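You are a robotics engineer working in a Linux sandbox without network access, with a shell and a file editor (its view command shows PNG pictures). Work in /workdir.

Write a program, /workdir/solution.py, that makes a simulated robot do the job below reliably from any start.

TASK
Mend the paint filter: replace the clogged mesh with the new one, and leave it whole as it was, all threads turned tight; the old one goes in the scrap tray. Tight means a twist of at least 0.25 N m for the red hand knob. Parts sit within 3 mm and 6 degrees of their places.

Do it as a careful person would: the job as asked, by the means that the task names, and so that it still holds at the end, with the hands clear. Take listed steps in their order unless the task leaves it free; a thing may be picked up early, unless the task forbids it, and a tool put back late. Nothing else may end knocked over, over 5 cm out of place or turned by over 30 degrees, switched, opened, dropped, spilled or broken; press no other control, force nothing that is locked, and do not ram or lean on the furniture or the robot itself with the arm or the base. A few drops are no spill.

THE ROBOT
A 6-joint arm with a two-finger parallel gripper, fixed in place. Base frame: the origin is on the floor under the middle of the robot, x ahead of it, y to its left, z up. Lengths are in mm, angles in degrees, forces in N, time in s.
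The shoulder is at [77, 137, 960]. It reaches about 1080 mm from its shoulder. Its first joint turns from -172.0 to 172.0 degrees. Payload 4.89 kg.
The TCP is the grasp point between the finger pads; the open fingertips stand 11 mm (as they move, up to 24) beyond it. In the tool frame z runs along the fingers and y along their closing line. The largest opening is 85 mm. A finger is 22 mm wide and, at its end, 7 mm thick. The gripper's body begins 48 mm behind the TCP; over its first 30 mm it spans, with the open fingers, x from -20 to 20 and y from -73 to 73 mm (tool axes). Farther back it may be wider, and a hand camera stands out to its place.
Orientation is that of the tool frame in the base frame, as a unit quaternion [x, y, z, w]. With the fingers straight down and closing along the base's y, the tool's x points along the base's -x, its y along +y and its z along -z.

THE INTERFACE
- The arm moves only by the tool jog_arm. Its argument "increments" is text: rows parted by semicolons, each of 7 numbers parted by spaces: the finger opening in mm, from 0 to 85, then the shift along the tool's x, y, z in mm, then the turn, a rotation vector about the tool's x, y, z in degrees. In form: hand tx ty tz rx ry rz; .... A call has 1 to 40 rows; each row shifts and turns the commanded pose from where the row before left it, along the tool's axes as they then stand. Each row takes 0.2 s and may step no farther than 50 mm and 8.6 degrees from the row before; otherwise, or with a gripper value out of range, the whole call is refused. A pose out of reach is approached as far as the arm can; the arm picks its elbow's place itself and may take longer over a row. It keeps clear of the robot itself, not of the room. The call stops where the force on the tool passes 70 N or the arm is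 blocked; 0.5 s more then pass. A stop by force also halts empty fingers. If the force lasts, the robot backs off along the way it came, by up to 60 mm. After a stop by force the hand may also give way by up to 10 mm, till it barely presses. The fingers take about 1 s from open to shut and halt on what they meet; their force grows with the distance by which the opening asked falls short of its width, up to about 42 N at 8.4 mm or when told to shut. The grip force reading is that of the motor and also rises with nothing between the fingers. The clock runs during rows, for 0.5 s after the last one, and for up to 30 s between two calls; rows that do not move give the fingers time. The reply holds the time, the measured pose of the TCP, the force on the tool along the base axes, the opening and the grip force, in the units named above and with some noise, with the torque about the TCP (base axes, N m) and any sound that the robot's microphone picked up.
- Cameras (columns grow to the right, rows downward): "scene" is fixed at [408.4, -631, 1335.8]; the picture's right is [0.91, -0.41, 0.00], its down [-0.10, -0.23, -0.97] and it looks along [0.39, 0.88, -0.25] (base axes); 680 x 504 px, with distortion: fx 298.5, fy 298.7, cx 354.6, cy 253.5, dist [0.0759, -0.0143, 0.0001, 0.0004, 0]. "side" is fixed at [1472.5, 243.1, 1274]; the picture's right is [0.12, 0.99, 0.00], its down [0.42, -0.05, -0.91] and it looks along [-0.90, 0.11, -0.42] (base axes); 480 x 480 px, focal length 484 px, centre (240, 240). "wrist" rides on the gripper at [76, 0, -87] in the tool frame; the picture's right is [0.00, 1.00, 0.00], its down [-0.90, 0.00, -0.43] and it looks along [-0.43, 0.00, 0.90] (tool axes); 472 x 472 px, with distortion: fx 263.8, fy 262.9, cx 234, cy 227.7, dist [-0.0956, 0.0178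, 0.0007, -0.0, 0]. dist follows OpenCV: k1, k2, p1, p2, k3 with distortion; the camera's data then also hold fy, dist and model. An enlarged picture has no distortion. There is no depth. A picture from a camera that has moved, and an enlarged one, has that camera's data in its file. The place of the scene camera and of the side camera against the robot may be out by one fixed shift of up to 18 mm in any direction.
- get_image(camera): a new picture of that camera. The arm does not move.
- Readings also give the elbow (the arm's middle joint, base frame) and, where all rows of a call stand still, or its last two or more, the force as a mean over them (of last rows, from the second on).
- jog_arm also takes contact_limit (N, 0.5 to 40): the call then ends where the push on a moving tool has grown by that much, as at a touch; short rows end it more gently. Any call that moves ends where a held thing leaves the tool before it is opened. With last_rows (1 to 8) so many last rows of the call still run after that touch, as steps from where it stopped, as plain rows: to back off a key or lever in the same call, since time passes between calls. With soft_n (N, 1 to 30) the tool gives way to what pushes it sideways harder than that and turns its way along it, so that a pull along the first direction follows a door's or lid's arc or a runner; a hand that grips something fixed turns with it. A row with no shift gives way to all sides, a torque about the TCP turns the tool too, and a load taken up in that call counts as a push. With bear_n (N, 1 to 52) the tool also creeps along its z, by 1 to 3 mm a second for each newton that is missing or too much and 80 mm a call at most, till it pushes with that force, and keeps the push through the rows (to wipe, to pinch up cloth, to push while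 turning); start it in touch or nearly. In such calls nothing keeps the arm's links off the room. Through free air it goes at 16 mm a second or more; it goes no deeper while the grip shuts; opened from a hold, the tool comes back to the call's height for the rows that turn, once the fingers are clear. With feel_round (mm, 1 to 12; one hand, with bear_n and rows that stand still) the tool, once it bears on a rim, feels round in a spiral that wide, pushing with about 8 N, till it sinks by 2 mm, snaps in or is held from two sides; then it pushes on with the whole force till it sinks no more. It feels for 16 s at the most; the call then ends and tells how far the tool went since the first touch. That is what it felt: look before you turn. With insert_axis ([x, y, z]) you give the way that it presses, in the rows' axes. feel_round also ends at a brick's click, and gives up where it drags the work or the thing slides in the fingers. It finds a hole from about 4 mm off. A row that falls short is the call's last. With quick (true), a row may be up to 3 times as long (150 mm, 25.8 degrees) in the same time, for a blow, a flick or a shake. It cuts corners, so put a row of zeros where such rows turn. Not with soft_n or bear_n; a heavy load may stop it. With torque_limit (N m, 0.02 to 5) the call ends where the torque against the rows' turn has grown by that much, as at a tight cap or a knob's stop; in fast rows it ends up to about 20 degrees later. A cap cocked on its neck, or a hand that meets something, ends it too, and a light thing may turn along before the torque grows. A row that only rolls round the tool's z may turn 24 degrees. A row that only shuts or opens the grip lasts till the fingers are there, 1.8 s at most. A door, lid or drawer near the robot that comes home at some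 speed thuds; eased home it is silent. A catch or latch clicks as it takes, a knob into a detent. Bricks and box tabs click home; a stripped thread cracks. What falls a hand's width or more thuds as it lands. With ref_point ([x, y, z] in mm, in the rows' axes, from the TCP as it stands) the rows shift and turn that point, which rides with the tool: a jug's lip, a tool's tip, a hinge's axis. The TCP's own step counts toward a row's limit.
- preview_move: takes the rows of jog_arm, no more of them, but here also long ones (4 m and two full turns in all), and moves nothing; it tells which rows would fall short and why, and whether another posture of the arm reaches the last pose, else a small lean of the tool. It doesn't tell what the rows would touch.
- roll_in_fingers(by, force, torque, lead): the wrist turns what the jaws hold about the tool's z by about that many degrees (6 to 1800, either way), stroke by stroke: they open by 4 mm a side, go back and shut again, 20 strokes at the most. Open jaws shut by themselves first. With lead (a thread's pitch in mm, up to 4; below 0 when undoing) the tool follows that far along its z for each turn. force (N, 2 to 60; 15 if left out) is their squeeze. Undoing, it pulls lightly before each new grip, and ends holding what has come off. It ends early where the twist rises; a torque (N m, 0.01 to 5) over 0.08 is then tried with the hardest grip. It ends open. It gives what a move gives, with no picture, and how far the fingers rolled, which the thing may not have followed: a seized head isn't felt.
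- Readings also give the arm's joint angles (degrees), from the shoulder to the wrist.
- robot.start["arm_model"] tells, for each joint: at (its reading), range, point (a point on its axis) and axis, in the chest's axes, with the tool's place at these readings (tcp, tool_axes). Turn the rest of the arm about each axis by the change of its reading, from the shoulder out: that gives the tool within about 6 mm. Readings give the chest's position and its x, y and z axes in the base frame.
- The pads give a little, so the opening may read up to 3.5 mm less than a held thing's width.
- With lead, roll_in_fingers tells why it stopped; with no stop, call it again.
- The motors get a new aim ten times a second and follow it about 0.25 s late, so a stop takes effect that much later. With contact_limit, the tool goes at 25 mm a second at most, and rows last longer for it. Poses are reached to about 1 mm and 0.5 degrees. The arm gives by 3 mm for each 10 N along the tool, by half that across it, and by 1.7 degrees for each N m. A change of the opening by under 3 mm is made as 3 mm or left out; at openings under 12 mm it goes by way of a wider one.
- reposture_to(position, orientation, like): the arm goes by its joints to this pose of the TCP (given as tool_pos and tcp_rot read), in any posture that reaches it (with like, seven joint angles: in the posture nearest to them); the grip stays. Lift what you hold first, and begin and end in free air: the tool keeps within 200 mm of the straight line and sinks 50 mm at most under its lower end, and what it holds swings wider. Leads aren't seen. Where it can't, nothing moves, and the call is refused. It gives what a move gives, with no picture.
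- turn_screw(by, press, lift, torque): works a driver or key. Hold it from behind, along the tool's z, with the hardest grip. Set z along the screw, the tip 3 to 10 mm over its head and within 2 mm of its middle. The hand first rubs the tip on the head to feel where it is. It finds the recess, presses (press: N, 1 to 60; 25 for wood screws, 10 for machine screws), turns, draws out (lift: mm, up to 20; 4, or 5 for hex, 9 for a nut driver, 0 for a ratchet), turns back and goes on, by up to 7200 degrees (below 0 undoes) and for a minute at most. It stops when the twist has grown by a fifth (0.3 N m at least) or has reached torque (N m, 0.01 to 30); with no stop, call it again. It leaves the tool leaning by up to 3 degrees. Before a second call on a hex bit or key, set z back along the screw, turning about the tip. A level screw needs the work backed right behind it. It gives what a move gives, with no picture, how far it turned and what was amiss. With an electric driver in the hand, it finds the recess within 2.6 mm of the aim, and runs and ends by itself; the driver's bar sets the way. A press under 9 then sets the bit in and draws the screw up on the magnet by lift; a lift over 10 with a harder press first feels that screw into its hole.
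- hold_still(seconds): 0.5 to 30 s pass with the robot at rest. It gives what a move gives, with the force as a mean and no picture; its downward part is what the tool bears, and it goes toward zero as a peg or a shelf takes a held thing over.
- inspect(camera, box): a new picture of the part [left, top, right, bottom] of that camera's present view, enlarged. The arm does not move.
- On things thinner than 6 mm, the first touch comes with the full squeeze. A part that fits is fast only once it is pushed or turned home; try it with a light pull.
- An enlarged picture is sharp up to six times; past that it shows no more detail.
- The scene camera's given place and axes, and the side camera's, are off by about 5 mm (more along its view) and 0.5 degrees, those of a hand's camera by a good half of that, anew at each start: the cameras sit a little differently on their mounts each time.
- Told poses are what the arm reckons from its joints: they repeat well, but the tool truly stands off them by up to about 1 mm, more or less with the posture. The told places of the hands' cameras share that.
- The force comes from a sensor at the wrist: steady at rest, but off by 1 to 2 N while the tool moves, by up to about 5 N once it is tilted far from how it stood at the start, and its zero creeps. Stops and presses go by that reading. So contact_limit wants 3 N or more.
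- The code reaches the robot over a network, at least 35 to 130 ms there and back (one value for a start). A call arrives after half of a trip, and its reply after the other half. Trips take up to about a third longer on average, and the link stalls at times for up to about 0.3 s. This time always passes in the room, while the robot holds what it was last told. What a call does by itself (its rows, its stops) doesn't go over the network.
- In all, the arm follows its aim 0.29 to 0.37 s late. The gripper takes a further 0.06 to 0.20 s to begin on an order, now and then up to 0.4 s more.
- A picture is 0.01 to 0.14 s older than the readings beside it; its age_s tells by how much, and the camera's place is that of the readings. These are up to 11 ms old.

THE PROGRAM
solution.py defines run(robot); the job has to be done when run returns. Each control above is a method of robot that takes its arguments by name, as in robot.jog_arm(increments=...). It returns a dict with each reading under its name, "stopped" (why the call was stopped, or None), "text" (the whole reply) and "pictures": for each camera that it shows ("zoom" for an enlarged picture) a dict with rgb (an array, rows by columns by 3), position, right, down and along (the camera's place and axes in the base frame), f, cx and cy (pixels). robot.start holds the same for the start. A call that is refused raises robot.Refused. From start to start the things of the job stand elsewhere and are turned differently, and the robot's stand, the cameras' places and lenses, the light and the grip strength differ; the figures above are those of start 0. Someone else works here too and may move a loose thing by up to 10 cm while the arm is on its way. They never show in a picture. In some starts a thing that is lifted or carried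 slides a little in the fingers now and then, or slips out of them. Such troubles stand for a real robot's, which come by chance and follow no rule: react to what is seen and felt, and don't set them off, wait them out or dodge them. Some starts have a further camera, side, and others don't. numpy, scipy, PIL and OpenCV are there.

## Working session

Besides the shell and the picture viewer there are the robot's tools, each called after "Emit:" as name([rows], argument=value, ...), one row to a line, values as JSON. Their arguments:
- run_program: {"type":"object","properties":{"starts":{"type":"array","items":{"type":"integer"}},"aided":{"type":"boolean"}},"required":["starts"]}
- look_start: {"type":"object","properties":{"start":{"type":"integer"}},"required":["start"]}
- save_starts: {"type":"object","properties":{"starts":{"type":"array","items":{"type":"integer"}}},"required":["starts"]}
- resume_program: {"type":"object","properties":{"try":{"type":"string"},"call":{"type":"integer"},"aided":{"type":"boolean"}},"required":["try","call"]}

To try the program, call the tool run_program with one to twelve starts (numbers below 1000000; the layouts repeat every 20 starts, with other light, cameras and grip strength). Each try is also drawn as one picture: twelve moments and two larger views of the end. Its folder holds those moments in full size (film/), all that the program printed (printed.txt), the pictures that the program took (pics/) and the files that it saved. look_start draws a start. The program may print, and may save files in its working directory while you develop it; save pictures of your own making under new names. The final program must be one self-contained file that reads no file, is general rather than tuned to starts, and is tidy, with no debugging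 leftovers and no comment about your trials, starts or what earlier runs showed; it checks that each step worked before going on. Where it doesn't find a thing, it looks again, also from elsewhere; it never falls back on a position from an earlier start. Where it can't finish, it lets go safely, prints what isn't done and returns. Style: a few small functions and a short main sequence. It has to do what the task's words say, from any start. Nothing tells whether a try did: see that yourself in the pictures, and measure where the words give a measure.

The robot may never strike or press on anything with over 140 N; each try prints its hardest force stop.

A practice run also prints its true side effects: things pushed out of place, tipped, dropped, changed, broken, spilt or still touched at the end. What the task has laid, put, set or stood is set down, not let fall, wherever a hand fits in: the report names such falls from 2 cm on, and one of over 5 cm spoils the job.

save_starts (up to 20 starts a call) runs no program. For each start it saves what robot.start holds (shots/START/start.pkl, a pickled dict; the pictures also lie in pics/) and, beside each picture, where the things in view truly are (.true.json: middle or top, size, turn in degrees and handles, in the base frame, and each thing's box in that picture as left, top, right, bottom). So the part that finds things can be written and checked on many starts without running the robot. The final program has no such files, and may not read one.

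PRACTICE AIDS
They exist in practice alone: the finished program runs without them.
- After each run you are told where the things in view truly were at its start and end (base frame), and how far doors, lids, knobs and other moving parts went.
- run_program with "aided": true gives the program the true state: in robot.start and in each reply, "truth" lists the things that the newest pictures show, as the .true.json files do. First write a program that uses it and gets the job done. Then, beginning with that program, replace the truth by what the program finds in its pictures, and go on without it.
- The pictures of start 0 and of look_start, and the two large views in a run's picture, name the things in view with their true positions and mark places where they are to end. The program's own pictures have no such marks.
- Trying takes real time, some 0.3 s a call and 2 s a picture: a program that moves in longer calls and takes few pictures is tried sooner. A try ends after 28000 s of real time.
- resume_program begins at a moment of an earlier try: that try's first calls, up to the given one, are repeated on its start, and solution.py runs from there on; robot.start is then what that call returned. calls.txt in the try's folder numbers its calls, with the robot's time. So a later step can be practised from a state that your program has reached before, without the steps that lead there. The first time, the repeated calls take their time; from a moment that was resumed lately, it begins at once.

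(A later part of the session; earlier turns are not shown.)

View /workdir/tmp/m.png

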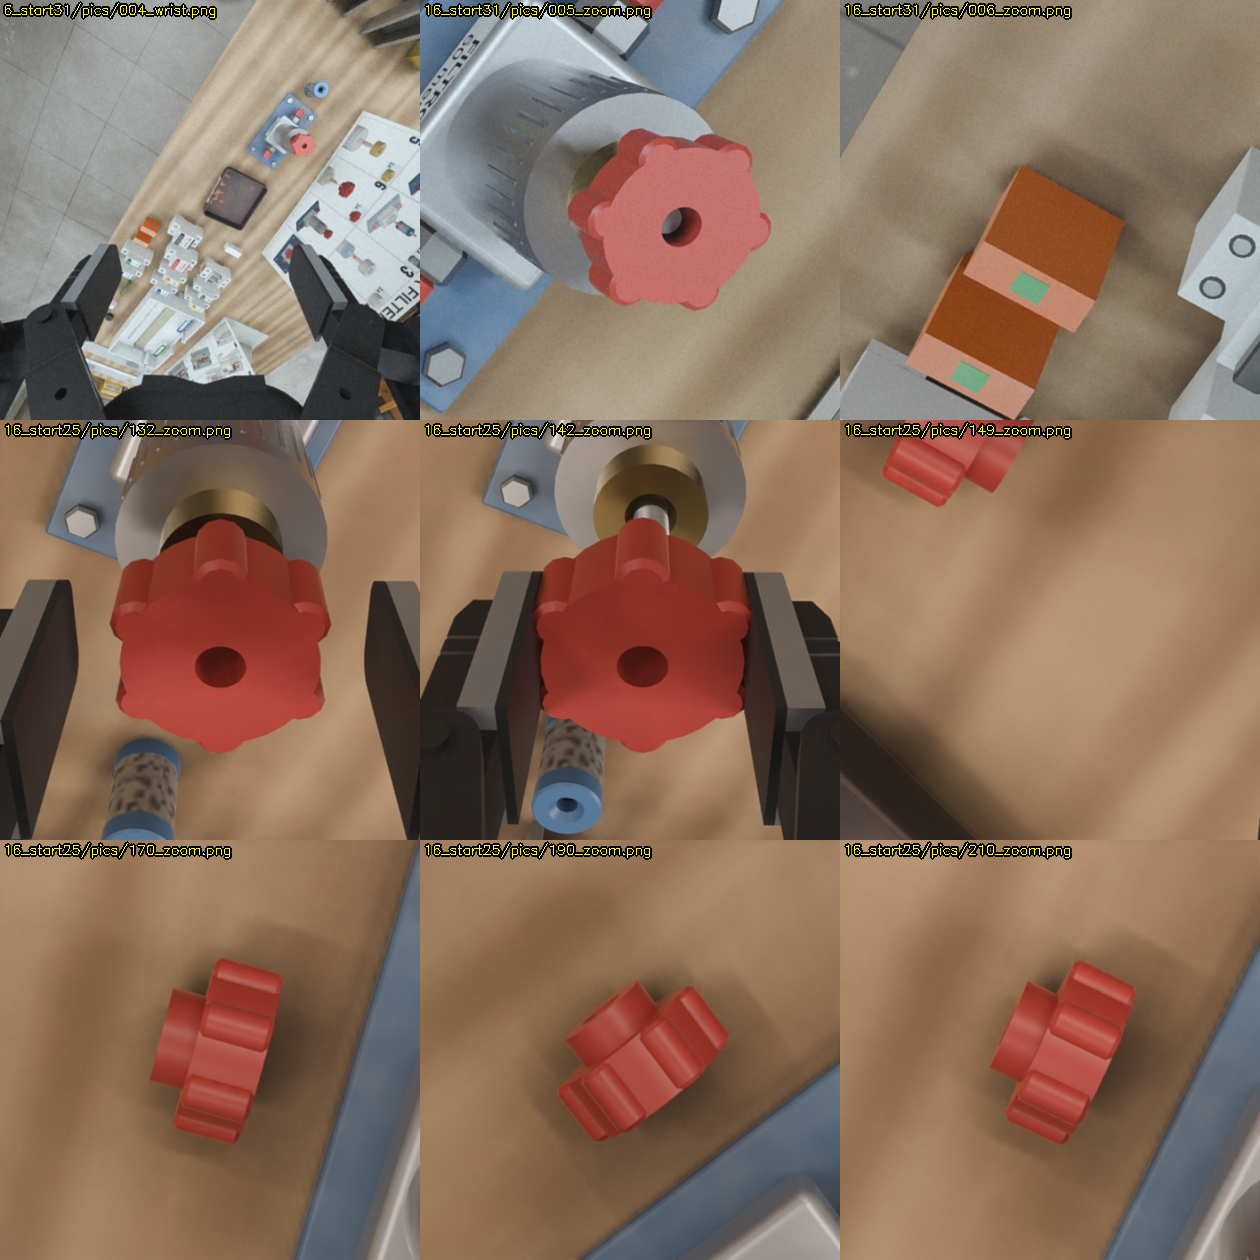

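```bash
cd /workdir && wc -l src/core.py && sed -n 1,520p src/core.py
```

```text
996 src/core.py
"""Mend the paint filter: take its stack apart, swap the mesh and build it up again.

Lengths are in mm and angles in degrees. A pose is a 4 x 4 matrix in the base frame. The pose
of a part lies in the middle of its top face, with z up along its bore.
"""
from dataclasses import dataclass, replace
from typing import Callable

import cv2
import numpy as np
from numpy.linalg import inv, norm
from scipy.ndimage import distance_transform_edt
from scipy.optimize import least_squares
from scipy.spatial.transform import Rotation


# ---------------------------------------------------------------- the things of the job

@dataclass(frozen=True, eq=False)
class Part:
    name: str
    radius: float
    height: float
    colour: Callable = None            # test on its top's tint: redness, yellowness, lightness
    face: tuple = ()                   # radius and depth of each circle seen from above
    bands: tuple = ()                  # depth of each circle round its side
    half: tuple = ()                   # half its length and breadth, if it is a rectangle
    period: float = 0                  # turn after which it looks the same; 0 if it is round
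    width: float = 0                   # between the pads
    pinch: float = 0                   # depth under its top at which the pads take it
    seat: float = 0                    # height of its top over the table, on the rod

    @property
    def opening(self):
        return 2 * self.radius + 12


KNOB = Part('red knob', 20.5, 24, lambda red, yellow, light: red > .45,
            face=((4.3, 0),), period=60, width=36, pinch=9, seat=142)
COLLAR = Part('brass collar', 13.5, 12, lambda red, yellow, light: red < .4 and yellow > .05,
              face=((13.5, 0), (6, 0), (4.5, 1.5)), bands=(12,), width=27, pinch=3, seat=118)
HOUSING = Part('housing', 24, 74, lambda red, yellow, light: red < .4 and yellow > -.1,
               face=((23.8, 0), (4.5, 0)), bands=(74,), width=48, pinch=19, seat=106)
RING = Part('pressure ring', 14, 16, lambda red, yellow, light: abs(red) < .1 and yellow < .13,
            face=((14, 0), (6.5, 0), (4.5, 2)), bands=(16,), width=28, pinch=7, seat=98)
NEW_MESH = Part('new mesh', 15, 50, lambda red, yellow, light: yellow < -.06,
                face=((15, 1), (14, 0), (7.5, 0), (4.5, 3)), bands=(9, 49), width=30, pinch=8, seat=82)
OLD_MESH = replace(NEW_MESH, name='clogged mesh')
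TRAY = Part('scrap tray', 83, 30, lambda red, yellow, light: red > 0 and light < 4.8,
            half=(63.5, 53.5), period=180, width=170)
PLATE = Part('base plate', 86, 6, half=(75, 42), period=180)

BASE_BLOCKS = ((32, 29), 32), ((63, 10), 30)    # on the plate: half sizes and height
ROD_TIP, TRAY_FLOOR = 135, 4
THREAD_PITCH, THREAD_TRAVEL = 1.25, 7.3
TIGHT = .5                             # N m, with a good margin over what the job asks
FINGERTIP, PINCH_POINT = 24, 17.5      # along the tool's z
FULL_REACH, FULL_ROLL, FULL_LEAN = 800, 170, 28
TRIES = 5
UP = np.array([0., 0., 1.])


class Mishap(Exception):
    """A move went wrong; looking again and trying anew may mend it."""


class Impasse(Exception):
    """The job cannot go on."""


# ---------------------------------------------------------------- geometry

def frame(position=(0, 0, 0), turn=(0, 0, 0)):
    pose = np.eye(4)
    pose[:3, :3] = Rotation.from_rotvec(np.radians(turn)).as_matrix()
    pose[:3, 3] = position
    return pose


def turn_of(pose):
    return np.degrees(Rotation.from_matrix(pose[:3, :3]).as_rotvec())


def yaw_of(pose):
    return np.degrees(np.arctan2(pose[1, 0], pose[0, 0]))


def apply(pose, points):
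    return points @ pose[:3, :3].T + pose[:3, 3]


def nudged(pose, shift=(0, 0, 0), turn=(0, 0, 0)):
    """The pose shifted, and turned about its own origin, along the base's axes."""
    moved = frame(turn=turn) @ pose
    moved[:3, 3] = pose[:3, 3] + shift
    return moved


def apart(a, b):
    """Level distance between two poses."""
    return norm(a[:2, 3] - b[:2, 3])


def unit(angle):
    angle = np.radians(angle)
    return np.stack([np.cos(angle), np.sin(angle), 0 * angle], -1)


def grid(*axes):
    return np.stack(np.meshgrid(*axes, indexing='ij'), -1).astype(float)


def pointing_down(position, yaw):
    """Tool pose with the fingers down and the camera looking towards that yaw."""
    return frame(position, yaw * UP) @ frame(turn=(0, 180, 0))


def hand_points(opening):
    """Points that fill the fingers, their links, the gripper's body and the camera."""
    boxes = [(-11, 11, opening / 2 + 8, 12, FINGERTIP), (-11, 11, opening / 2 + 13, -15, 0),
             (-20, 20, opening / 2 + 33, -45, -15), (-20, 20, 72, -95, -45),
             (-38, 38, 38, -190, -95), (-54, 98, 16, -118, -82)]

    def span(low, high):
        return np.linspace(low, high, int((high - low) / 12) + 2)
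    return np.concatenate([grid(span(x0, x1), span(-y, y), span(z0, z1)).reshape(-1, 3)
                           for x0, x1, y, z0, z1 in boxes])


# ---------------------------------------------------------------- the parts' edges

def circle(radius, depth=0, count=64):
    angles = np.arange(count) * 360 / count
    return radius * unit(angles) - depth * UP, unit(angles + 90)


def knob_rim():
    """A round body with six bevelled lobes."""
    body, lobe = (np.linspace(-a, a, 8) for a in (14, 65))
    edges = []
    for yaw in range(0, 360, 60):
        edges.append((17 * unit(yaw + 30 + body), unit(yaw + 120 + body)))
        edges.append((16.5 * unit(yaw) + 4 * unit(yaw + lobe) - UP, unit(yaw + 90 + lobe)))
    return edges


def box_rim(half):
    edges = []
    for side in range(4):
        out, along = unit(90 * side), unit(90 * side + 90)
        spread = np.linspace(-1, 1, 24)[:, None] * (half[1 - side % 2] - 10)
        edges.append((half[side % 2] * out + spread * along, np.tile(along, (24, 1))))
    return edges


def side_band(part, depth, eye):
    """The arc of a circle round the part's side that faces the eye, all in the part's frame."""
    points, tangents = circle(part.radius, depth)
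    facing = ((eye - points) * np.cross(tangents, UP)).sum(1) > .08 * norm(eye)
    return points[facing], tangents[facing]


def outline(part, eye=None):
    """Points and tangents of the top face's edges, and of the side's as far as the eye sees."""
    edges = [circle(radius, depth, 64 if radius > 10 else 32) for radius, depth in part.face]
    edges += knob_rim() if part is KNOB else box_rim(part.half) if part.half else []
    if eye is not None:
        edges += [side_band(part, depth, eye) for depth in part.bands]
    return [np.concatenate(column) for column in zip(*edges)]


# ---------------------------------------------------------------- pictures

class View:
    """A picture of the wrist camera; mount is the camera's offset from its told place."""

    def __init__(self, picture, mount):
        self.rgb = cv2.GaussianBlur(np.asarray(picture['rgb'], np.float32), (0, 0), 1)
        self.told = frame(picture['position'])
        self.told[:3, :3] = np.transpose([picture[axis] for axis in ('right', 'down', 'along')])
        self.pose = self.told @ frame(mount[:3], mount[3:])
        self.eye = self.pose[:3, 3]
        self.focal = np.array([picture['f'], picture.get('fy') or picture['f']])
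        self.centre = np.array([picture['cx'], picture['cy']])
        self.dist = np.zeros(2) if picture.get('dist') is None else picture['dist']

    def project(self, points):
        local = (points - self.eye) @ self.pose[:3, :3]
        flat = np.clip(local[..., :2] / np.maximum(local[..., 2:], 1), -2, 2)
        r2 = (flat ** 2).sum(-1, keepdims=True)
        return flat * (1 + self.dist[0] * r2 + self.dist[1] * r2 ** 2) * self.focal + self.centre

    def ray(self, pixel):
        """The ray through a pixel, of unit depth."""
        flat = (pixel - self.centre) / self.focal
        return self.pose[:3, :3] @ np.r_[flat / (1 + self.dist[0] * flat @ flat), 1]

    def colours(self, points):
        return sample(self.rgb, self.project(points))


def sample(image, pixels):
    values = cv2.remap(image, np.float32(pixels).reshape(-1, pixels.shape[-2], 2), None,
                       cv2.INTER_LINEAR, borderMode=cv2.BORDER_REPLICATE)
    return values.reshape(pixels.shape[:-1] + image.shape[2:])


def tint(rgb):
    """Redness, yellowness and lightness, as logarithms."""
    red, green, blue = np.moveaxis(np.log(rgb + 4), -1, 0)
    return np.stack([red - green, green - blue, (red + green + blue) / 3], -1)


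def has_colour(view, part, pose):
    top = circle(min(.75 * part.radius, .4 * part.radius + 7))[0]
    return part.colour(*tint(np.median(view.colours(apply(pose, top)), 0)))


def bare_wood(view, wood):
    """Mask of the large patches that have the table's tint."""
    alike = (abs(tint(view.rgb) - wood) < (.075, .1, .45)).all(-1)
    alike = cv2.morphologyEx(np.uint8(alike), cv2.MORPH_OPEN, np.ones((5, 5)))
    _, labels, stats, _ = cv2.connectedComponentsWithStats(alike)
    mask = np.float32(alike & (stats[labels, cv2.CC_STAT_AREA] > 1500))
    mask[[0, -1]] = mask[:, [0, -1]] = 0
    return mask


def red_blobs(view):
    """Poses that a knob would have to make the round red patches of a picture, largest first."""
    red = np.uint8(KNOB.colour(*np.moveaxis(tint(view.rgb), -1, 0)))
    _, _, stats, centres = cv2.connectedComponentsWithStats(red)
    return [frame(view.eye + view.ray(centre) * view.focal[0] * 19 / np.sqrt(area / np.pi))
            for (_, _, w, h, area), centre in sorted(zip(stats[1:], centres[1:]),
                                                     key=lambda blob: -blob[0][4])
            if area > 120 and area > .4 * max(w, h) ** 2]


def grain(view, plane, count, step):
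    """Which way and how clearly the picture's edges run, on a square of cells in a plane."""
    across = np.arange(-count, count + 1) * step
    image = view.colours(apply(plane, grid(across, across, [0])[:, :, 0]))
    gx, gy = (cv2.Sobel(image, -1, *order, scale=1 / 8) for order in ((0, 1), (1, 0)))
    xx, yy, xy = (gx * gx).sum(2), (gy * gy).sum(2), (gx * gy).sum(2)
    tensor = cv2.GaussianBlur(np.dstack([xx - yy, 2 * xy, xx + yy]), (0, 0), .8)
    around = cv2.GaussianBlur(xx + yy, (0, 0), 3)[..., None]
    return tensor[..., :2] / (tensor[..., 2:] + around + 3)


def likeness(field, part, yaw, step):
    """For each cell, how well the grain runs along the edges of a top face centred there."""
    points, tangents = outline(part)
    level = points[:, 2] >= -1
    points, tangents = (apply(frame(turn=yaw * UP), a[level]) for a in (points, tangents))
    size = int(part.radius / step) + 1
    kernel = np.zeros((2 * size + 1, 2 * size + 1, 2), np.float32)
    tx, ty, _ = tangents.T
    np.add.at(kernel, tuple(np.rint(points[:, :2] / step).astype(int).T + size),
              np.c_[ty * ty - tx * tx, -2 * tx * ty] / len(points))
    return sum(cv2.filter2D(field[..., k], -1, kernel[..., k], borderType=cv2.BORDER_CONSTANT)
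               for k in range(2))


def best_places(views, part, plane, reach, step, most=1):
    """Scores and poses of the best matches of the part's top face in a plane."""
    rim, count = int(part.radius / step) + 1, int(reach / step)
    field = np.mean([grain(view, plane, count + rim, step) for view in views], 0)
    yaws = np.arange(-part.period / 2, part.period / 2, 150 / part.radius) if part.period else [0]
    scores = np.array([likeness(field, part, yaw, step)[rim:-rim, rim:-rim] for yaw in yaws])
    places = []
    for _ in range(most):
        k, i, j = np.unravel_index(scores.argmax(), scores.shape)
        offset = frame(((i - count) * step, (j - count) * step, 0), yaws[k] * UP)
        places.append((scores[k, i, j], plane @ offset))
        scores[:, max(i - rim, 0):i + rim, max(j - rim, 0):j + rim] = -1
    return places


def nearest_edges(view, points, tangents, reach):
    """Where the picture has an edge across each point, within so many pixels."""
    at = view.project(points)
    along = view.project(points + .1 * tangents) - at
    along /= norm(along, axis=1, keepdims=True) + 1e-9
    across = along[:, ::-1] * (1, -1)
    steps = np.arange(-reach - 2, reach + 3)
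    lines = at[:, None] + steps[:, None] * across[:, None]
    profile = np.mean([sample(view.rgb, lines + k * along[:, None]) for k in (-2, 0, 2)], 0)
    slope = norm(profile[:, 2:] - profile[:, :-2], axis=2)
    before, peak, after = slope[:, :-2], slope[:, 1:-1], slope[:, 2:]
    merit = (peak >= before) * (peak > after) * (peak > 3) * np.sqrt(peak)
    best = np.arange(len(at)), (merit * np.exp(-(steps[2:-2] / reach) ** 2)).argmax(1)
    bend = np.minimum(before + after - 2 * peak, -1e-6)
    shift = steps[2:-2][best[1]] + ((before - after) / (2 * bend))[best]
    return at + shift[:, None] * across, across, merit[best] > 0


def refine(view, part, pose):
    """Draw the part's outline onto the picture's edges; gives how well it meets them, and where."""
    slack = np.array([10, 10, 10, 5, 5, 10 if part.period else .01])
    for reach in (10, 7, 5, 4, 4):
        points, tangents = outline(part, apply(inv(pose), view.eye))
        off_pads = abs(points @ pose[:3, :3].T @ view.pose[:3, 0]) < part.width / 2 - .8
        points, tangents = points[off_pads], tangents[off_pads] @ pose[:3, :3].T
        edges, across, found = nearest_edges(view, apply(pose, points), tangents, reach)

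        def changed(change):
            return pose @ frame(*np.split(change * slack, 2))

        def gaps(change):
            seen = view.project(apply(changed(change), points))
            return np.where(found, ((seen - edges) * across).sum(1), 99)
        change = least_squares(lambda c: np.r_[gaps(c), 2 * c], np.zeros(6), loss='cauchy',
                               f_scale=reach / 5, max_nfev=12).x
        share, pose = np.mean(np.exp(-(gaps(change) / 1.2) ** 2)), changed(change)
    return share, pose


def measure(view, part, guess, depth=10):
    """The part's pose near a guess, or None if the picture does not show it there."""
    sight = guess[:3, 3] - view.eye
    count = int(np.ceil(depth / (.025 * norm(sight))))
    planes = [nudged(guess, .025 * k * sight) for k in range(-count, count + 1)]
    places = sorted((best_places([view], part, plane, 10, part.radius / 40)[0] for plane in planes),
                    key=lambda place: -place[0])
    score = places[0][0]
    share, pose = max((refine(view, part, rough) for _, rough in places[:3]),
                      key=lambda fit: fit[0])
    return pose if score > .22 and share > .5 else None


class Camera:
    def __init__(self, arm):
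        self.arm, self.mount = arm, np.zeros(6)
        self.lens = self.wide()
        self.lens_at = arm.pose

    def wide(self):
        return View(self.arm.robot.get_image(camera='wrist')['pictures']['wrist'], self.mount)

    def zoom(self, part, pose):
        """An enlarged picture of the place where the part is expected."""
        middle = apply(self.lens_at @ inv(self.arm.pose) @ pose, -part.height / 2 * UP)
        span = np.hypot(part.radius, part.height / 2) + 14
        size = np.array(self.lens.rgb.shape[1::-1])
        half = np.clip(self.lens.focal * span / norm(middle - self.lens.eye), 30, size / 2)
        centre = np.clip(self.lens.project(middle), half, size - half)
        box = [int(edge) for edge in np.r_[centre - half, centre + half]]
        return View(self.arm.robot.inspect(camera='wrist', box=box)['pictures']['zoom'], self.mount)

    def examine(self, part, guess, depth=10):
        return measure(self.zoom(part, guess), part, guess, depth)

    def calibrate(self, sightings, height):
        """Find the mount from sightings of one point of known height; gives that point."""
        def misfit(x):
            seen = [apply(view.told @ frame(x[2:5], x[5:]) @ inv(view.pose), point)
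                    for view, point in sightings]
            return np.r_[np.ravel(seen - np.r_[x[:2], height]) / .25, x[2:5] / 4, x[5:] / .3]
        solved = least_squares(misfit, np.r_[sightings[0][1][:2], np.zeros(6)]).x
        self.mount = solved[2:]
        return np.r_[solved[:2], height]


# ---------------------------------------------------------------- the arm

class Arm:
    """Moves the tool by poses. The aim is the commanded pose that the rows build on."""

    def __init__(self, robot):
        self.robot, self.opening = robot, 85
        self.shoulder = np.add(robot.start['chest position'], (60, 0, 0))
        self.read(robot.start)
        self.aim = self.pose

    def read(self, reply):
        self.pose = frame(reply['tool_pos'])
        self.pose[:3, :3] = Rotation.from_quat(reply['tcp_rot']).as_matrix()
        self.lift, self.twist = reply['ft_force'][2], reply['wrist_torque'][2]
        self.width, self.stopped = reply['gripper_width'], reply['stopped']

    def heading(self, point):
        """Yaw of the arm's plane when its wrist is over a point."""
        x, y, _ = point - self.shoulder
        return np.degrees(np.arctan2(y, x) - np.arcsin(133 / max(np.hypot(x, y), 133)))

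    def wrist(self, pose):
        """Centres of the three wrist joints, from the tool inwards."""
        last = apply(pose, -242 * UP)
        across = unit(self.heading(last) + 90)
        out = np.cross(pose[:3, 2], across)
        middle = last - 100 * out / norm(out)
        return np.array([last, middle, middle - 133 * across])

    def roll(self, pose):
        """Angle of the last joint."""
        x, y, _ = apply(inv(pose), self.wrist(pose)[1])
        return np.degrees(np.arctan2(-y, x))

    def within_reach(self, pose):
        return norm(self.wrist(pose)[2] - self.shoulder) < FULL_REACH

    def leaned(self, pose, angle, pivot=None):
        """The pose with the fingers leaning away from the robot, turned about the TCP or a pivot."""
        pivot = pose[:3, 3] if pivot is None else pivot
        return frame(pivot, angle * unit(self.heading(pose[:3, 3]) - 90)) @ frame(-pivot) @ pose

    def rolled(self, pose, roll):
        return pose @ frame(turn=(roll - self.roll(pose)) * UP)

    def eased(self, pose, pivot=None):
        """The pose leaned, drawn in and rolled just enough for the arm to reach it."""
        for _ in range(200):
            outward = unit(self.heading(pose[:3, 3]))
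            if self.within_reach(pose):
                break
            if pose[:3, 2] @ outward < np.sin(np.radians(FULL_LEAN)):
                pose = self.leaned(pose, 3, pivot)
            else:
                pose = nudged(pose, -5 * outward)
        return self.rolled(pose, np.clip(self.roll(pose), -FULL_ROLL, FULL_ROLL))

    def path(self, start, end, step=40):
        """Poses on a straight line, rolling the way that the last joint allows."""
        rolls = self.roll(start), self.roll(end)
        swing = np.degrees(np.cross(start[:3, 2], end[:3, 2]))
        sweep = abs(self.heading(end[:3, 3]) - self.heading(start[:3, 3]))
        shift = end[:3, 3] - start[:3, 3]
        count = int(max(norm(shift) / step, (abs(np.diff(rolls)[0]) + 2 * norm(swing) + sweep) / 7))
        poses = []
        for share in np.arange(1, count + 1) / (count + 1):
            pose = nudged(start, share * shift)
            axis = (1 - share) * start[:3, 2] + share * end[:3, 2]
            pose[:3, 2] = axis / norm(axis)
            side = np.cross(axis, np.cross(swing if norm(swing) > 1 else start[:3, 0], axis))
            pose[:3, 0] = side / norm(side)
            pose[:3, 1] = np.cross(pose[:3, 2], pose[:3, 0])
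            poses.append(self.rolled(pose, np.interp(share, (0, 1), rolls)))
        return poses + [end] * 3

    def follow(self, poses, **limits):
        """Jog through poses; tells whether the arm got through without a stop."""
        for first in range(0, len(poses), 40):
            rows = []
            for pose in poses[first:first + 40]:
                step, self.aim = inv(self.aim) @ pose, pose
                rows.append(' '.join(f'{v:.3f}' for v in (self.opening, *step[:3, 3],
                                                          *turn_of(step))))
            self.read(self.robot.jog_arm(increments='; '.join(rows), **limits))
            lag = inv(self.aim) @ self.pose
            lost = self.stopped or 'bear_n' in limits or norm(np.r_[lag[:3, 3], turn_of(lag)]) > 4
            trust = 1 if lost else .2
            self.aim = self.aim @ frame(trust * lag[:3, 3], trust * turn_of(lag))
            if lost and (self.stopped or first + 40 < len(poses)):
                return False
        return True

    def move(self, goal, step=40, **limits):
        return self.follow(self.path(self.aim, goal, step), **limits)

    def rise(self, height, step=40, **limits):
        return self.move(nudged(self.aim, height * UP), step, **limits)

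    def spin(self, angle, step=23, lead=0, **limits):
        """Roll about the tool's z, following a thread of that lead."""
        angles = np.linspace(0, angle, int(abs(angle) / step) + 2)[1:]
        poses = [self.aim @ frame(lead * a / 360 * UP, a * UP) for a in angles]
        return self.follow(poses + poses[-1:] * 2, **limits)

    def set_fingers(self, opening):
        self.opening = opening
        self.follow([self.aim])

    def holds(self):
        return self.width > self.opening + 4


# ---------------------------------------------------------------- the bench

class Bench:
    """The free space over the table, and where the parts stand."""
    CELL = 5

    def __init__(self, knob):
        self.table = knob[2, 3] - KNOB.seat
        self.rod = nudged(knob, -KNOB.seat * UP)
        self.poses = {part: self.seat(part) for part in (KNOB, COLLAR, HOUSING, RING, OLD_MESH)}
        across = np.arange(-420, 421, self.CELL)
        self.cells = grid(across, across, np.arange(3, 250, self.CELL)) + self.rod[:3, 3]
        self.solid = self.cells[..., 2] < self.table + 200
        self.wood = self.plate = None

    def seat(self, part):
        return nudged(self.rod, part.seat * UP)

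    def on_rod(self, part):
        return apart(self.poses[part], self.rod) < 6

    def learn(self, views):
        """Take the table's tint, and the way the filter's base is turned, from pictures."""
        around = apply(self.rod, np.array([circle(r)[0] for r in range(90, 160, 10)]))
        self.wood = np.median([tint(view.colours(around)) for view in views], (0, 1, 2))
        self.plate = best_places(views, PLATE, nudged(self.rod, PLATE.height * UP), 2, 2)[0][1]
        self.solid[self.near(self.rod, PLATE.radius), 7:] = False
        self.solid[self.inside(self.plate, np.add(PLATE.half, 8))] = False

    def carve(self, views):
        """Space is free wherever a picture sees bare table through it."""
        if self.wood is None:
            self.learn(views)
        for view in views:
            self.solid &= sample(bare_wood(view, self.wood), view.project(self.cells)) < .9

    def near(self, pose, radius):
        return norm(self.cells[:, :, 0, :2] - pose[:2, 3], axis=2) < radius

    def inside(self, pose, half):
        return (abs(apply(inv(pose), self.cells[:, :, 0])[..., :2]) < half).all(2)

    def footprint(self, part, margin):
        if part.half:
```

```bash
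cd /workdir && sed -n 520,1100p src/core.py
```

```text
        if part.half:
            return self.inside(self.poses[part], np.add(part.half, margin))
        return self.near(self.poses[part], part.radius + margin)

    def note(self, part, pose):
        """From now on the part counts by its own shape, not as an unknown lump."""
        if part is TRAY:
            pose = frame(np.r_[pose[:2, 3], self.table + TRAY.height], yaw_of(pose) * UP)
        self.poses[part] = pose
        if not self.on_rod(part):
            self.solid[self.footprint(part, 8)] = False

    def heights(self, without, rod=True):
        heights = np.where(self.solid, self.cells[..., 2], self.table).max(2)
        shapes = [(self.footprint(part, 2), pose[2, 3]) for part, pose in self.poses.items()
                  if part is not without and (rod or not self.on_rod(part))]
        shapes += [(self.near(self.rod, 6), self.table + ROD_TIP)] * rod
        if self.plate is not None:
            shapes += [(self.inside(self.plate, half), self.table + top)
                       for half, top in ((PLATE.half, PLATE.height), *BASE_BLOCKS)]
        for footprint, top in shapes:
            heights[footprint] = np.maximum(heights[footprint], top)
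        return heights

    def clearance(self, without, rod=True):
        """A function that tells how far points are from all that stands on the table."""
        free = self.cells[..., 2] > self.heights(without, rod)[..., None]
        distance = distance_transform_edt(free) * self.CELL

        def lookup(points):
            index = np.rint((points - self.cells[0, 0, 0]) / self.CELL).astype(int)
            return distance[tuple(np.clip(index, 0, np.array(distance.shape) - 1).T)]
        return lookup

    def free_spots(self, part):
        """Roomy places on the table close to the filter, each with its merit."""
        room = distance_transform_edt(self.heights(part) == self.table) * self.CELL
        spots, room = self.cells[::3, ::3, 0].reshape(-1, 3), room[::3, ::3].ravel()
        merit = np.minimum(room, 65) - .1 * norm(spots - self.rod[:3, 3], axis=1)
        return [(np.r_[spots[k, :2], self.table + part.height], merit[k])
                for k in np.argsort(-merit)[:40] if room[k] > part.radius + 10]


# ---------------------------------------------------------------- the work

class Job:
    def __init__(self, robot):
        self.arm = Arm(robot)
        self.camera = Camera(self.arm)
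        self.bench = None
        self.held = self.in_hand = None    # the part in the fingers, and its pose in the tool frame
        self.unladen = 0                   # upward force read with the hand empty
        self.twist_held = 0                # what the knob has stood

    # -------- finding things

    def hover(self, point, height, turn=0):
        """Hold the hand over a point, with no regard to what stands on the table."""
        pose = pointing_down(point + height * UP, self.arm.heading(point) + turn)
        self.check(self.arm.move(self.arm.eased(pose, point)))

    def find_knob(self):
        """Scan the table from high up until a red patch looks like the knob from two places."""
        arm, camera = self.arm, self.camera
        level = arm.shoulder[2] + 220
        arm.move(arm.eased(nudged(arm.aim, (level - arm.aim[2, 3]) * UP)))
        for bearing, radius in grid((30, 55, 5, -20, 80), (680, 520)).reshape(-1, 2):
            self.hover(arm.shoulder + radius * unit(bearing), level - arm.shoulder[2], 15)
            fits = (camera.examine(KNOB, blob, depth=100) for blob in red_blobs(camera.wide())[:4])
            knob = next((fit for fit in fits if fit is not None and fit[2, 2] > .98), None)
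            if knob is not None and arm.within_reach(self.grasp(KNOB, knob)):
                self.hover(knob[:3, 3], level - knob[2, 3])
                knob = camera.examine(KNOB, knob, depth=20)
                if knob is not None:
                    return knob
        raise Impasse('the filter is not in sight')

    def feel_height(self, top):
        """Touch a top face with shut fingers; gives its height."""
        arm = self.arm
        arm.set_fingers(0)
        arm.move(nudged(arm.aim, top + (FINGERTIP + 12) * UP - arm.aim[:3, 3]), 4, contact_limit=4)
        if not arm.stopped and arm.rise(-24, .7, contact_limit=3):
            raise Impasse('the knob is not felt where it is seen')
        height = arm.pose[2, 3] - FINGERTIP
        arm.rise(60)
        arm.set_fingers(85)
        return height

    def place_filter(self):
        """Look at the knob from several sides and touch it: that places filter and camera."""
        knob, sightings = self.find_knob(), []
        for turn, height in ((0, 170), (0, 110), (-130, 110), (-130, 55), (130, 55), (0, 55)):
            self.hover(knob[:3, 3], height, turn)
            view = self.camera.zoom(KNOB, knob)
            seen = measure(view, KNOB, knob, depth=20)
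            if seen is not None:
                knob = seen
                sightings.append((view, seen[:3, 3]))
        if len(sightings) < 5:
            raise Impasse('the knob cannot be made out from nearby')
        height = self.feel_height(np.mean([point for _, point in sightings[-3:]], 0))
        self.bench = Bench(frame(self.camera.calibrate(sightings, height), yaw_of(knob) * UP))

    def survey(self, centre):
        """Picture the table from all round a place, and map its free space."""
        arm, views = self.arm, []
        above = np.r_[centre[:2], self.bench.table + 360]
        for k, turn in enumerate(np.linspace(-157, 157, 8) * (-1 if arm.roll(arm.aim) < 0 else 1)):
            yaw = arm.heading(above) + turn
            self.fly(arm.eased(pointing_down(above - (150, 30)[k % 2] * unit(yaw), yaw)))
            views.append(self.camera.wide())
        self.bench.carve(views)
        return views

    def look_at(self, part, guess):
        """Examine a place from above; tells whether the part is there."""
        arm = self.arm
        yaw = yaw_of(arm.aim) + 180
        spot = guess[:3, 3] + (30 + 2 * part.radius) * UP + (part.radius - 14) * unit(yaw)
        self.fly(arm.eased(pointing_down(spot, yaw), guess[:3, 3]))
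        pose = self.camera.examine(part, guess)
        if pose is not None:
            self.bench.note(part, pose)
        return pose is not None

    def pick_out(self, part, views):
        """Try the likeliest places that a survey shows for a part standing on the table."""
        bench = self.bench
        plane = nudged(bench.rod, part.height * UP)
        others = [pose for other, pose in bench.poses.items()
                  if other not in (part, TRAY) and not bench.on_rod(other)]
        guesses = [guess for score, guess in
                   best_places(views, part, plane, 380, max(1, part.radius / 35), most=12)
                   if score > .1 and all(apart(guess, pose) > 15 for pose in others)
                   and sum(has_colour(view, part, guess) for view in views) >= 3]
        return any(self.look_at(part, guess) for guess in guesses[:3])

    def search(self, part):
        """Look for a part on the rod, round where it last was, and then farther afield."""
        bench = self.bench
        last = bench.poses.pop(part, bench.rod)
        if apart(last, bench.rod) < 30 and part.seat and self.look_at(part, bench.seat(part)):
            return
        afield = [bench.rod[:3, 3] + 200 * unit(bearing) for bearing in (0, 120, 240)]
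        for centre in [last[:3, 3]] + afield:
            if self.pick_out(part, self.survey(centre)):
                return
        raise Impasse(f'the {part.name} is not to be found standing on the table')

    def locate(self, part):
        if not (part in self.bench.poses and self.look_at(part, self.bench.poses[part])):
            self.search(part)

    def prepare(self):
        self.place_filter()
        views = self.survey(self.bench.rod[:3, 3])
        for part in (TRAY, NEW_MESH):
            if not self.pick_out(part, views):
                self.search(part)

    # -------- moving about

    def body(self, tool, shape):
        """Points of a shape that rides on the tool, and the undersides of the wrist joints."""
        return np.r_[apply(tool, shape), self.arm.wrist(tool) - 55 * UP]

    def check(self, went_through=True):
        if self.held and not self.arm.holds():
            raise Mishap(f'the {self.held.name} slipped out of the fingers')
        if not went_through:
            raise Mishap(f'the arm did not get through ({self.arm.stopped or "it fell short"})')

    def fly(self, goal):
        """Go to a place over the goal, as low as there is room all the way."""
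        arm, clearance = self.arm, self.bench.clearance(self.held)
        shape = hand_points(max(arm.opening, arm.width))
        if self.held:
            shape = np.r_[shape, apply(self.in_hand, circle(self.held.radius, self.held.height)[0])]
        for level in max(arm.aim[2, 3], goal[2, 3]) + np.arange(0, 300, 10):
            start, end = (arm.eased(nudged(p, (level - p[2, 3]) * UP)) for p in (arm.aim, goal))
            way = arm.path(start, end)
            if all(clearance(self.body(tool, shape)).min() >= 20 for tool in [start] + way):
                break
        self.check(arm.follow(arm.path(arm.aim, start) + way))

    def travel(self, goal):
        self.fly(goal)
        self.check(self.arm.move(goal, 25))

    def roomiest(self, part, options, rod=True):
        """Of (tool pose, merit) options, the best that the arm reaches, and the hand's gaps there."""
        arm, clearance = self.arm, self.bench.clearance(part, rod)
        shape, rated = hand_points(part.opening), []
        for tool, merit in options:
            if abs(arm.roll(tool)) < FULL_ROLL and arm.within_reach(nudged(tool, 45 * UP)):
                gaps = clearance(self.body(tool, shape))
                merit += min(gaps.min(), 30) - 3 * np.sum(gaps == 0) - .3 * np.sum(gaps < 8)
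                rated.append((merit - .01 * abs(arm.roll(tool)), tool, gaps))
        if not rated:
            raise Impasse(f'the place for the {part.name} is out of reach')
        return max(rated, key=lambda option: option[0])[1:]

    # -------- picking up

    def grasp(self, part, pose, yaw=0, pitch=0):
        """Tool pose that pinches the part, the fingertips staying above its foot."""
        tool = pointing_down(-part.pinch * UP, yaw) @ frame(turn=(0, pitch, 0))
        tool = tool @ frame(-PINCH_POINT * UP)
        lowest = apply(tool, np.array([(-11, 0, FINGERTIP), (11, 0, FINGERTIP)]))[:, 2].min()
        return pose @ nudged(tool, max(0, 2 - part.height - lowest) * UP)

    def plan_grasp(self, part):
        bench = self.bench
        pitches = (0,) if bench.on_rod(part) else (0, -12, 12, -24, 24, -36, 36)
        return self.roomiest(part, [(self.grasp(part, bench.poses[part], yaw, pitch),
                                     -.4 * abs(pitch)) for pitch in pitches
                                    for yaw in np.arange(0, 360, part.period or 15)],
                             rod=not bench.on_rod(part))

    def sight(self, part):
        """Measure a part where the hand is; tells how it has moved from where it was thought."""
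        before = self.bench.poses[part]
        pose = self.camera.examine(part, before)
        if pose is None:
            raise Mishap(f'the {part.name} is not where it was')
        self.bench.note(part, pose)
        return pose @ inv(before)

    def reach_for(self, part):
        """Bring the open fingers round a part, checking on the way that it is still there."""
        arm, bench = self.arm, self.bench
        tool, gaps = self.plan_grasp(part)
        if gaps.min() < 15 and not bench.on_rod(part):
            self.survey(bench.poses[part][:3, 3])
            tool, gaps = self.plan_grasp(part)
        if np.sum(gaps == 0) > 12:
            raise Impasse(f'the hand has no room at the {part.name}')
        arm.set_fingers(part.opening)
        self.travel(nudged(tool, (part.pinch + 25) * UP))
        tool = self.sight(part) @ tool
        self.check(arm.move(nudged(tool, (part.pinch + 15) * UP), 5, contact_limit=5))
        self.check(arm.move(tool, 5, contact_limit=5))
        if apart(self.sight(part) @ tool, tool) > 3:
            raise Mishap(f'the {part.name} moved away from the fingers')

    def close_on(self, part):
        self.arm.set_fingers(part.width - 12)
        if abs(self.arm.width - part.width) > 4:
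            raise Mishap(f'the fingers did not close on the {part.name}')

    def measure_hold(self):
        """See how the part sits in the fingers, since it may have slid."""
        self.check()
        pose = self.camera.examine(self.held, self.arm.pose @ self.in_hand)
        if pose is None:
            raise Mishap(f'the {self.held.name} cannot be made out in the fingers')
        self.in_hand = inv(self.arm.pose) @ pose

    def pick(self, part):
        arm, bench = self.arm, self.bench
        self.reach_for(part)
        if part is KNOB and bench.on_rod(part):
            self.unscrew()
        else:
            self.close_on(part)
        self.held, self.in_hand = part, inv(arm.pose) @ bench.poses[part]
        foot = bench.poses[part][2, 3] - part.height - bench.table
        self.check(arm.rise(ROD_TIP + 12 - foot if bench.on_rod(part) else 25, 5, contact_limit=25))
        self.measure_hold()

    # -------- putting down

    def release(self):
        part = self.held
        self.bench.poses[part] = self.arm.pose @ self.in_hand
        self.held = None
        self.arm.set_fingers(part.opening)

    def carry_to(self, target, above):
        """Bring the held part over a target; gives the tool pose that would put it there."""
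        self.travel(nudged(target, above * UP) @ inv(self.in_hand))
        self.measure_hold()
        return target @ inv(self.in_hand)

    def set_down(self, options):
        """Stand the held part on the best of some (tool pose, merit) options, by touch."""
        arm = self.arm
        tool = self.carry_to(self.roomiest(self.held, options)[0] @ self.in_hand, 25)
        if arm.move(nudged(tool, 5 * UP), 4, contact_limit=4):
            arm.rise(-9, 1, contact_limit=3)
        self.check()
        if not arm.stopped or arm.pose[2, 3] > tool[2, 3] + 8:
            raise Mishap(f'the {self.held.name} found no footing where it should')
        self.release()

    def park(self):
        self.set_down([(frame(spot, yaw * UP) @ inv(self.in_hand), merit)
                       for spot, merit in self.bench.free_spots(self.held)
                       for yaw in range(0, 360, 30)])

    def take_off(self, part):
        self.pick(part)
        self.park()

    def scrap(self, part):
        self.pick(part)
        self.locate(TRAY)
        floor = nudged(self.bench.poses[TRAY], (TRAY_FLOOR + part.height - TRAY.height) * UP)
        places = grid((-25, 0, 25), (-15, 0, 15), [0]).reshape(-1, 3)
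        self.set_down([(self.arm.leaned(frame(apply(floor, place), yaw * UP), lean)
                        @ inv(self.in_hand), -.1 * norm(place) - 2 * lean)
                       for place in places for yaw in range(0, 360, 30) for lean in (0, 7, 14, 21)])

    def slide_down(self, tool):
        """Lower the held part along the rod, pressing on lightly; tells if it got to its seat."""
        arm = self.arm
        for _ in range(8):
            before = arm.pose[2, 3]
            arm.rise(tool[2, 3] - 3 - arm.aim[2, 3], 3, contact_limit=6)
            self.check()
            if arm.pose[2, 3] < tool[2, 3] + 1.5:
                return True
            if arm.pose[2, 3] > before - .5:
                break
        return False

    def fit(self, part):
        """Thread a part over the rod; if it catches, draw it off and aim a little aside."""
        arm, bench = self.arm, self.bench
        self.pick(part)
        seat = nudged(bench.seat(part), THREAD_TRAVEL * (part is KNOB) * UP)
        drop = bench.table + ROD_TIP + part.height - seat[2, 3]
        options = [(nudged(seat, turn=yaw * UP) @ inv(self.in_hand), 0)
                   for yaw in np.arange(0, 360, part.period or 15)]
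        target = self.roomiest(part, options, rod=False)[0] @ self.in_hand
        for aside in [0 * UP] * 2 + [1.2 * unit(bearing) for bearing in (0, 180, 90, 270)]:
            tool = nudged(self.carry_to(target, drop + 15), aside)
            self.check(arm.move(nudged(tool, (drop + 3) * UP), 4, contact_limit=6))
            self.check(arm.move(nudged(arm.aim, (tool - arm.pose)[:3, 3] * (1, 1, 0))))
            if self.slide_down(tool):
                return self.release()
            self.check(arm.rise(tool[2, 3] + drop + 15 - arm.aim[2, 3], 5, contact_limit=25))
        raise Mishap(f'the {part.name} does not go over the rod')

    def let_go(self):
        """Stand whatever is held on the table, and draw the open hand back."""
        arm = self.arm
        if self.held and arm.holds():
            try:
                self.park()
            except (Mishap, Impasse):
                arm.rise(self.bench.table - arm.aim[2, 3], 3, contact_limit=4)
        if self.held:
            self.release()
        elif arm.holds():
            arm.set_fingers(min(arm.width + 18, 85))
        arm.move(arm.eased(nudged(arm.aim, 45 * UP)), 10)

    # -------- the knob

    def regrip_knob(self, sense):
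        """Swing the open hand back against a sense of turn and take the knob by its flats.

        Gives the turn that the wrist has left in that sense.
        """
        arm, bench = self.arm, self.bench
        arm.set_fingers(KNOB.opening)
        self.sight(KNOB)
        seen = bench.poses[KNOB]
        knob = frame(np.r_[bench.rod[:2, 3], seen[2, 3]], yaw_of(seen) * UP)
        tools = [self.grasp(KNOB, knob, yaw) for yaw in range(0, 360, KNOB.period)]
        tool = min((t for t in tools if abs(arm.roll(t)) < FULL_ROLL),
                   key=lambda t: sense * arm.roll(t))
        arm.spin(arm.roll(tool) - arm.roll(arm.aim))
        self.check(arm.move(tool, 5))
        self.unladen = arm.lift
        self.close_on(KNOB)
        return FULL_ROLL - sense * arm.roll(tool)

    def turn_knob(self, angle, step, **limits):
        arm, before = self.arm, self.arm.pose
        went_through = arm.spin(angle, step, THREAD_PITCH, **limits)
        self.bench.poses[KNOB] = arm.pose @ inv(before) @ self.bench.poses[KNOB]
        return went_through

    def unscrew(self):
        """Undo the knob stroke by stroke, until it follows a light pull."""
        arm = self.arm
        for _ in range(16):
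            stroke = self.regrip_knob(-1)
            self.turn_knob(-12, 2)
            self.check(self.turn_knob(12 - stroke, 23))
            if self.over_seat(KNOB) > THREAD_TRAVEL - 1.5:
                arm.rise(4, 2)
                free = arm.lift > self.unladen - 4
                arm.rise(-4, 2)
                if free:
                    return
        raise Impasse('the knob does not come off')

    def run_down(self):
        """Screw the knob down until it begins to clamp the stack."""
        for _ in range(16):
            stroke = self.regrip_knob(1)
            gap = self.over_seat(KNOB)
            if not self.turn_knob(stroke, 23 if gap > 2.2 else 8, torque_limit=.12, bear_n=3):
                if gap < 2.2:
                    return
        raise Mishap('the knob does not run down its thread')

    def tighten(self, knob):
        """Run the knob down and turn it on in small steps until it stands the twist."""
        arm, twists = self.arm, [0] * 4
        if not self.bench.on_rod(knob):
            self.persist(knob, self.fit, self.is_seated)
        self.reach_for(knob)
        self.run_down()
        while self.twist_held < TIGHT:
            if len(twists) > 60:
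                raise Mishap('the knob does not get tight')
            if arm.roll(arm.aim) > FULL_ROLL:
                self.regrip_knob(1)
            self.turn_knob(1.9, 1)
            twists.append(arm.twist)
            self.twist_held = np.mean(twists[-4:])

    # -------- checking each step

    def over_seat(self, part):
        return self.bench.poses[part][2, 3] - self.bench.seat(part)[2, 3]

    def is_parked(self, part):
        return not self.bench.on_rod(part)

    def is_scrapped(self, part):
        self.locate(TRAY)
        place = apply(inv(self.bench.poses[TRAY]), self.bench.poses[part][:3, 3])
        return (abs(place[:2]) < np.subtract(TRAY.half, 10)).all()

    def is_seated(self, part):
        return (self.bench.on_rod(part)
                and abs(self.over_seat(part) - THREAD_TRAVEL * (part is KNOB)) < 2.5)

    def is_tight(self, knob):
        return self.twist_held >= TIGHT and abs(self.over_seat(knob)) < 2

    def persist(self, part, action, succeeded):
        """Work on a part and look at it, until it is as it should be."""
        for _ in range(TRIES):
            try:
                action(part)
            except Mishap as mishap:
                print(f'Looking again: {mishap}.')
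            self.let_go()
            self.locate(part)
            if succeeded(part):
                return
        raise Impasse(f'the {part.name} does not get to its place')


def run(robot):
    job = Job(robot)
    steps = [(f'take off the {part.name}', part, job.take_off, job.is_parked)
             for part in (KNOB, COLLAR, HOUSING, RING)]
    steps += [('scrap the clogged mesh', OLD_MESH, job.scrap, job.is_scrapped)]
    steps += [(f'fit the {part.name}', part, job.fit, job.is_seated)
              for part in (NEW_MESH, RING, HOUSING, COLLAR, KNOB)]
    steps += [('tighten the knob', KNOB, job.tighten, job.is_tight)]
    try:
        job.prepare()
        while steps:
            job.persist(*steps[0][1:])
            print('Done:', steps.pop(0)[0])
    except (Mishap, Impasse, robot.Refused) as trouble:
        print(f'Stopped, as {trouble}. Not done:', '; '.join(step[0] for step in steps))
    job.let_go()
```

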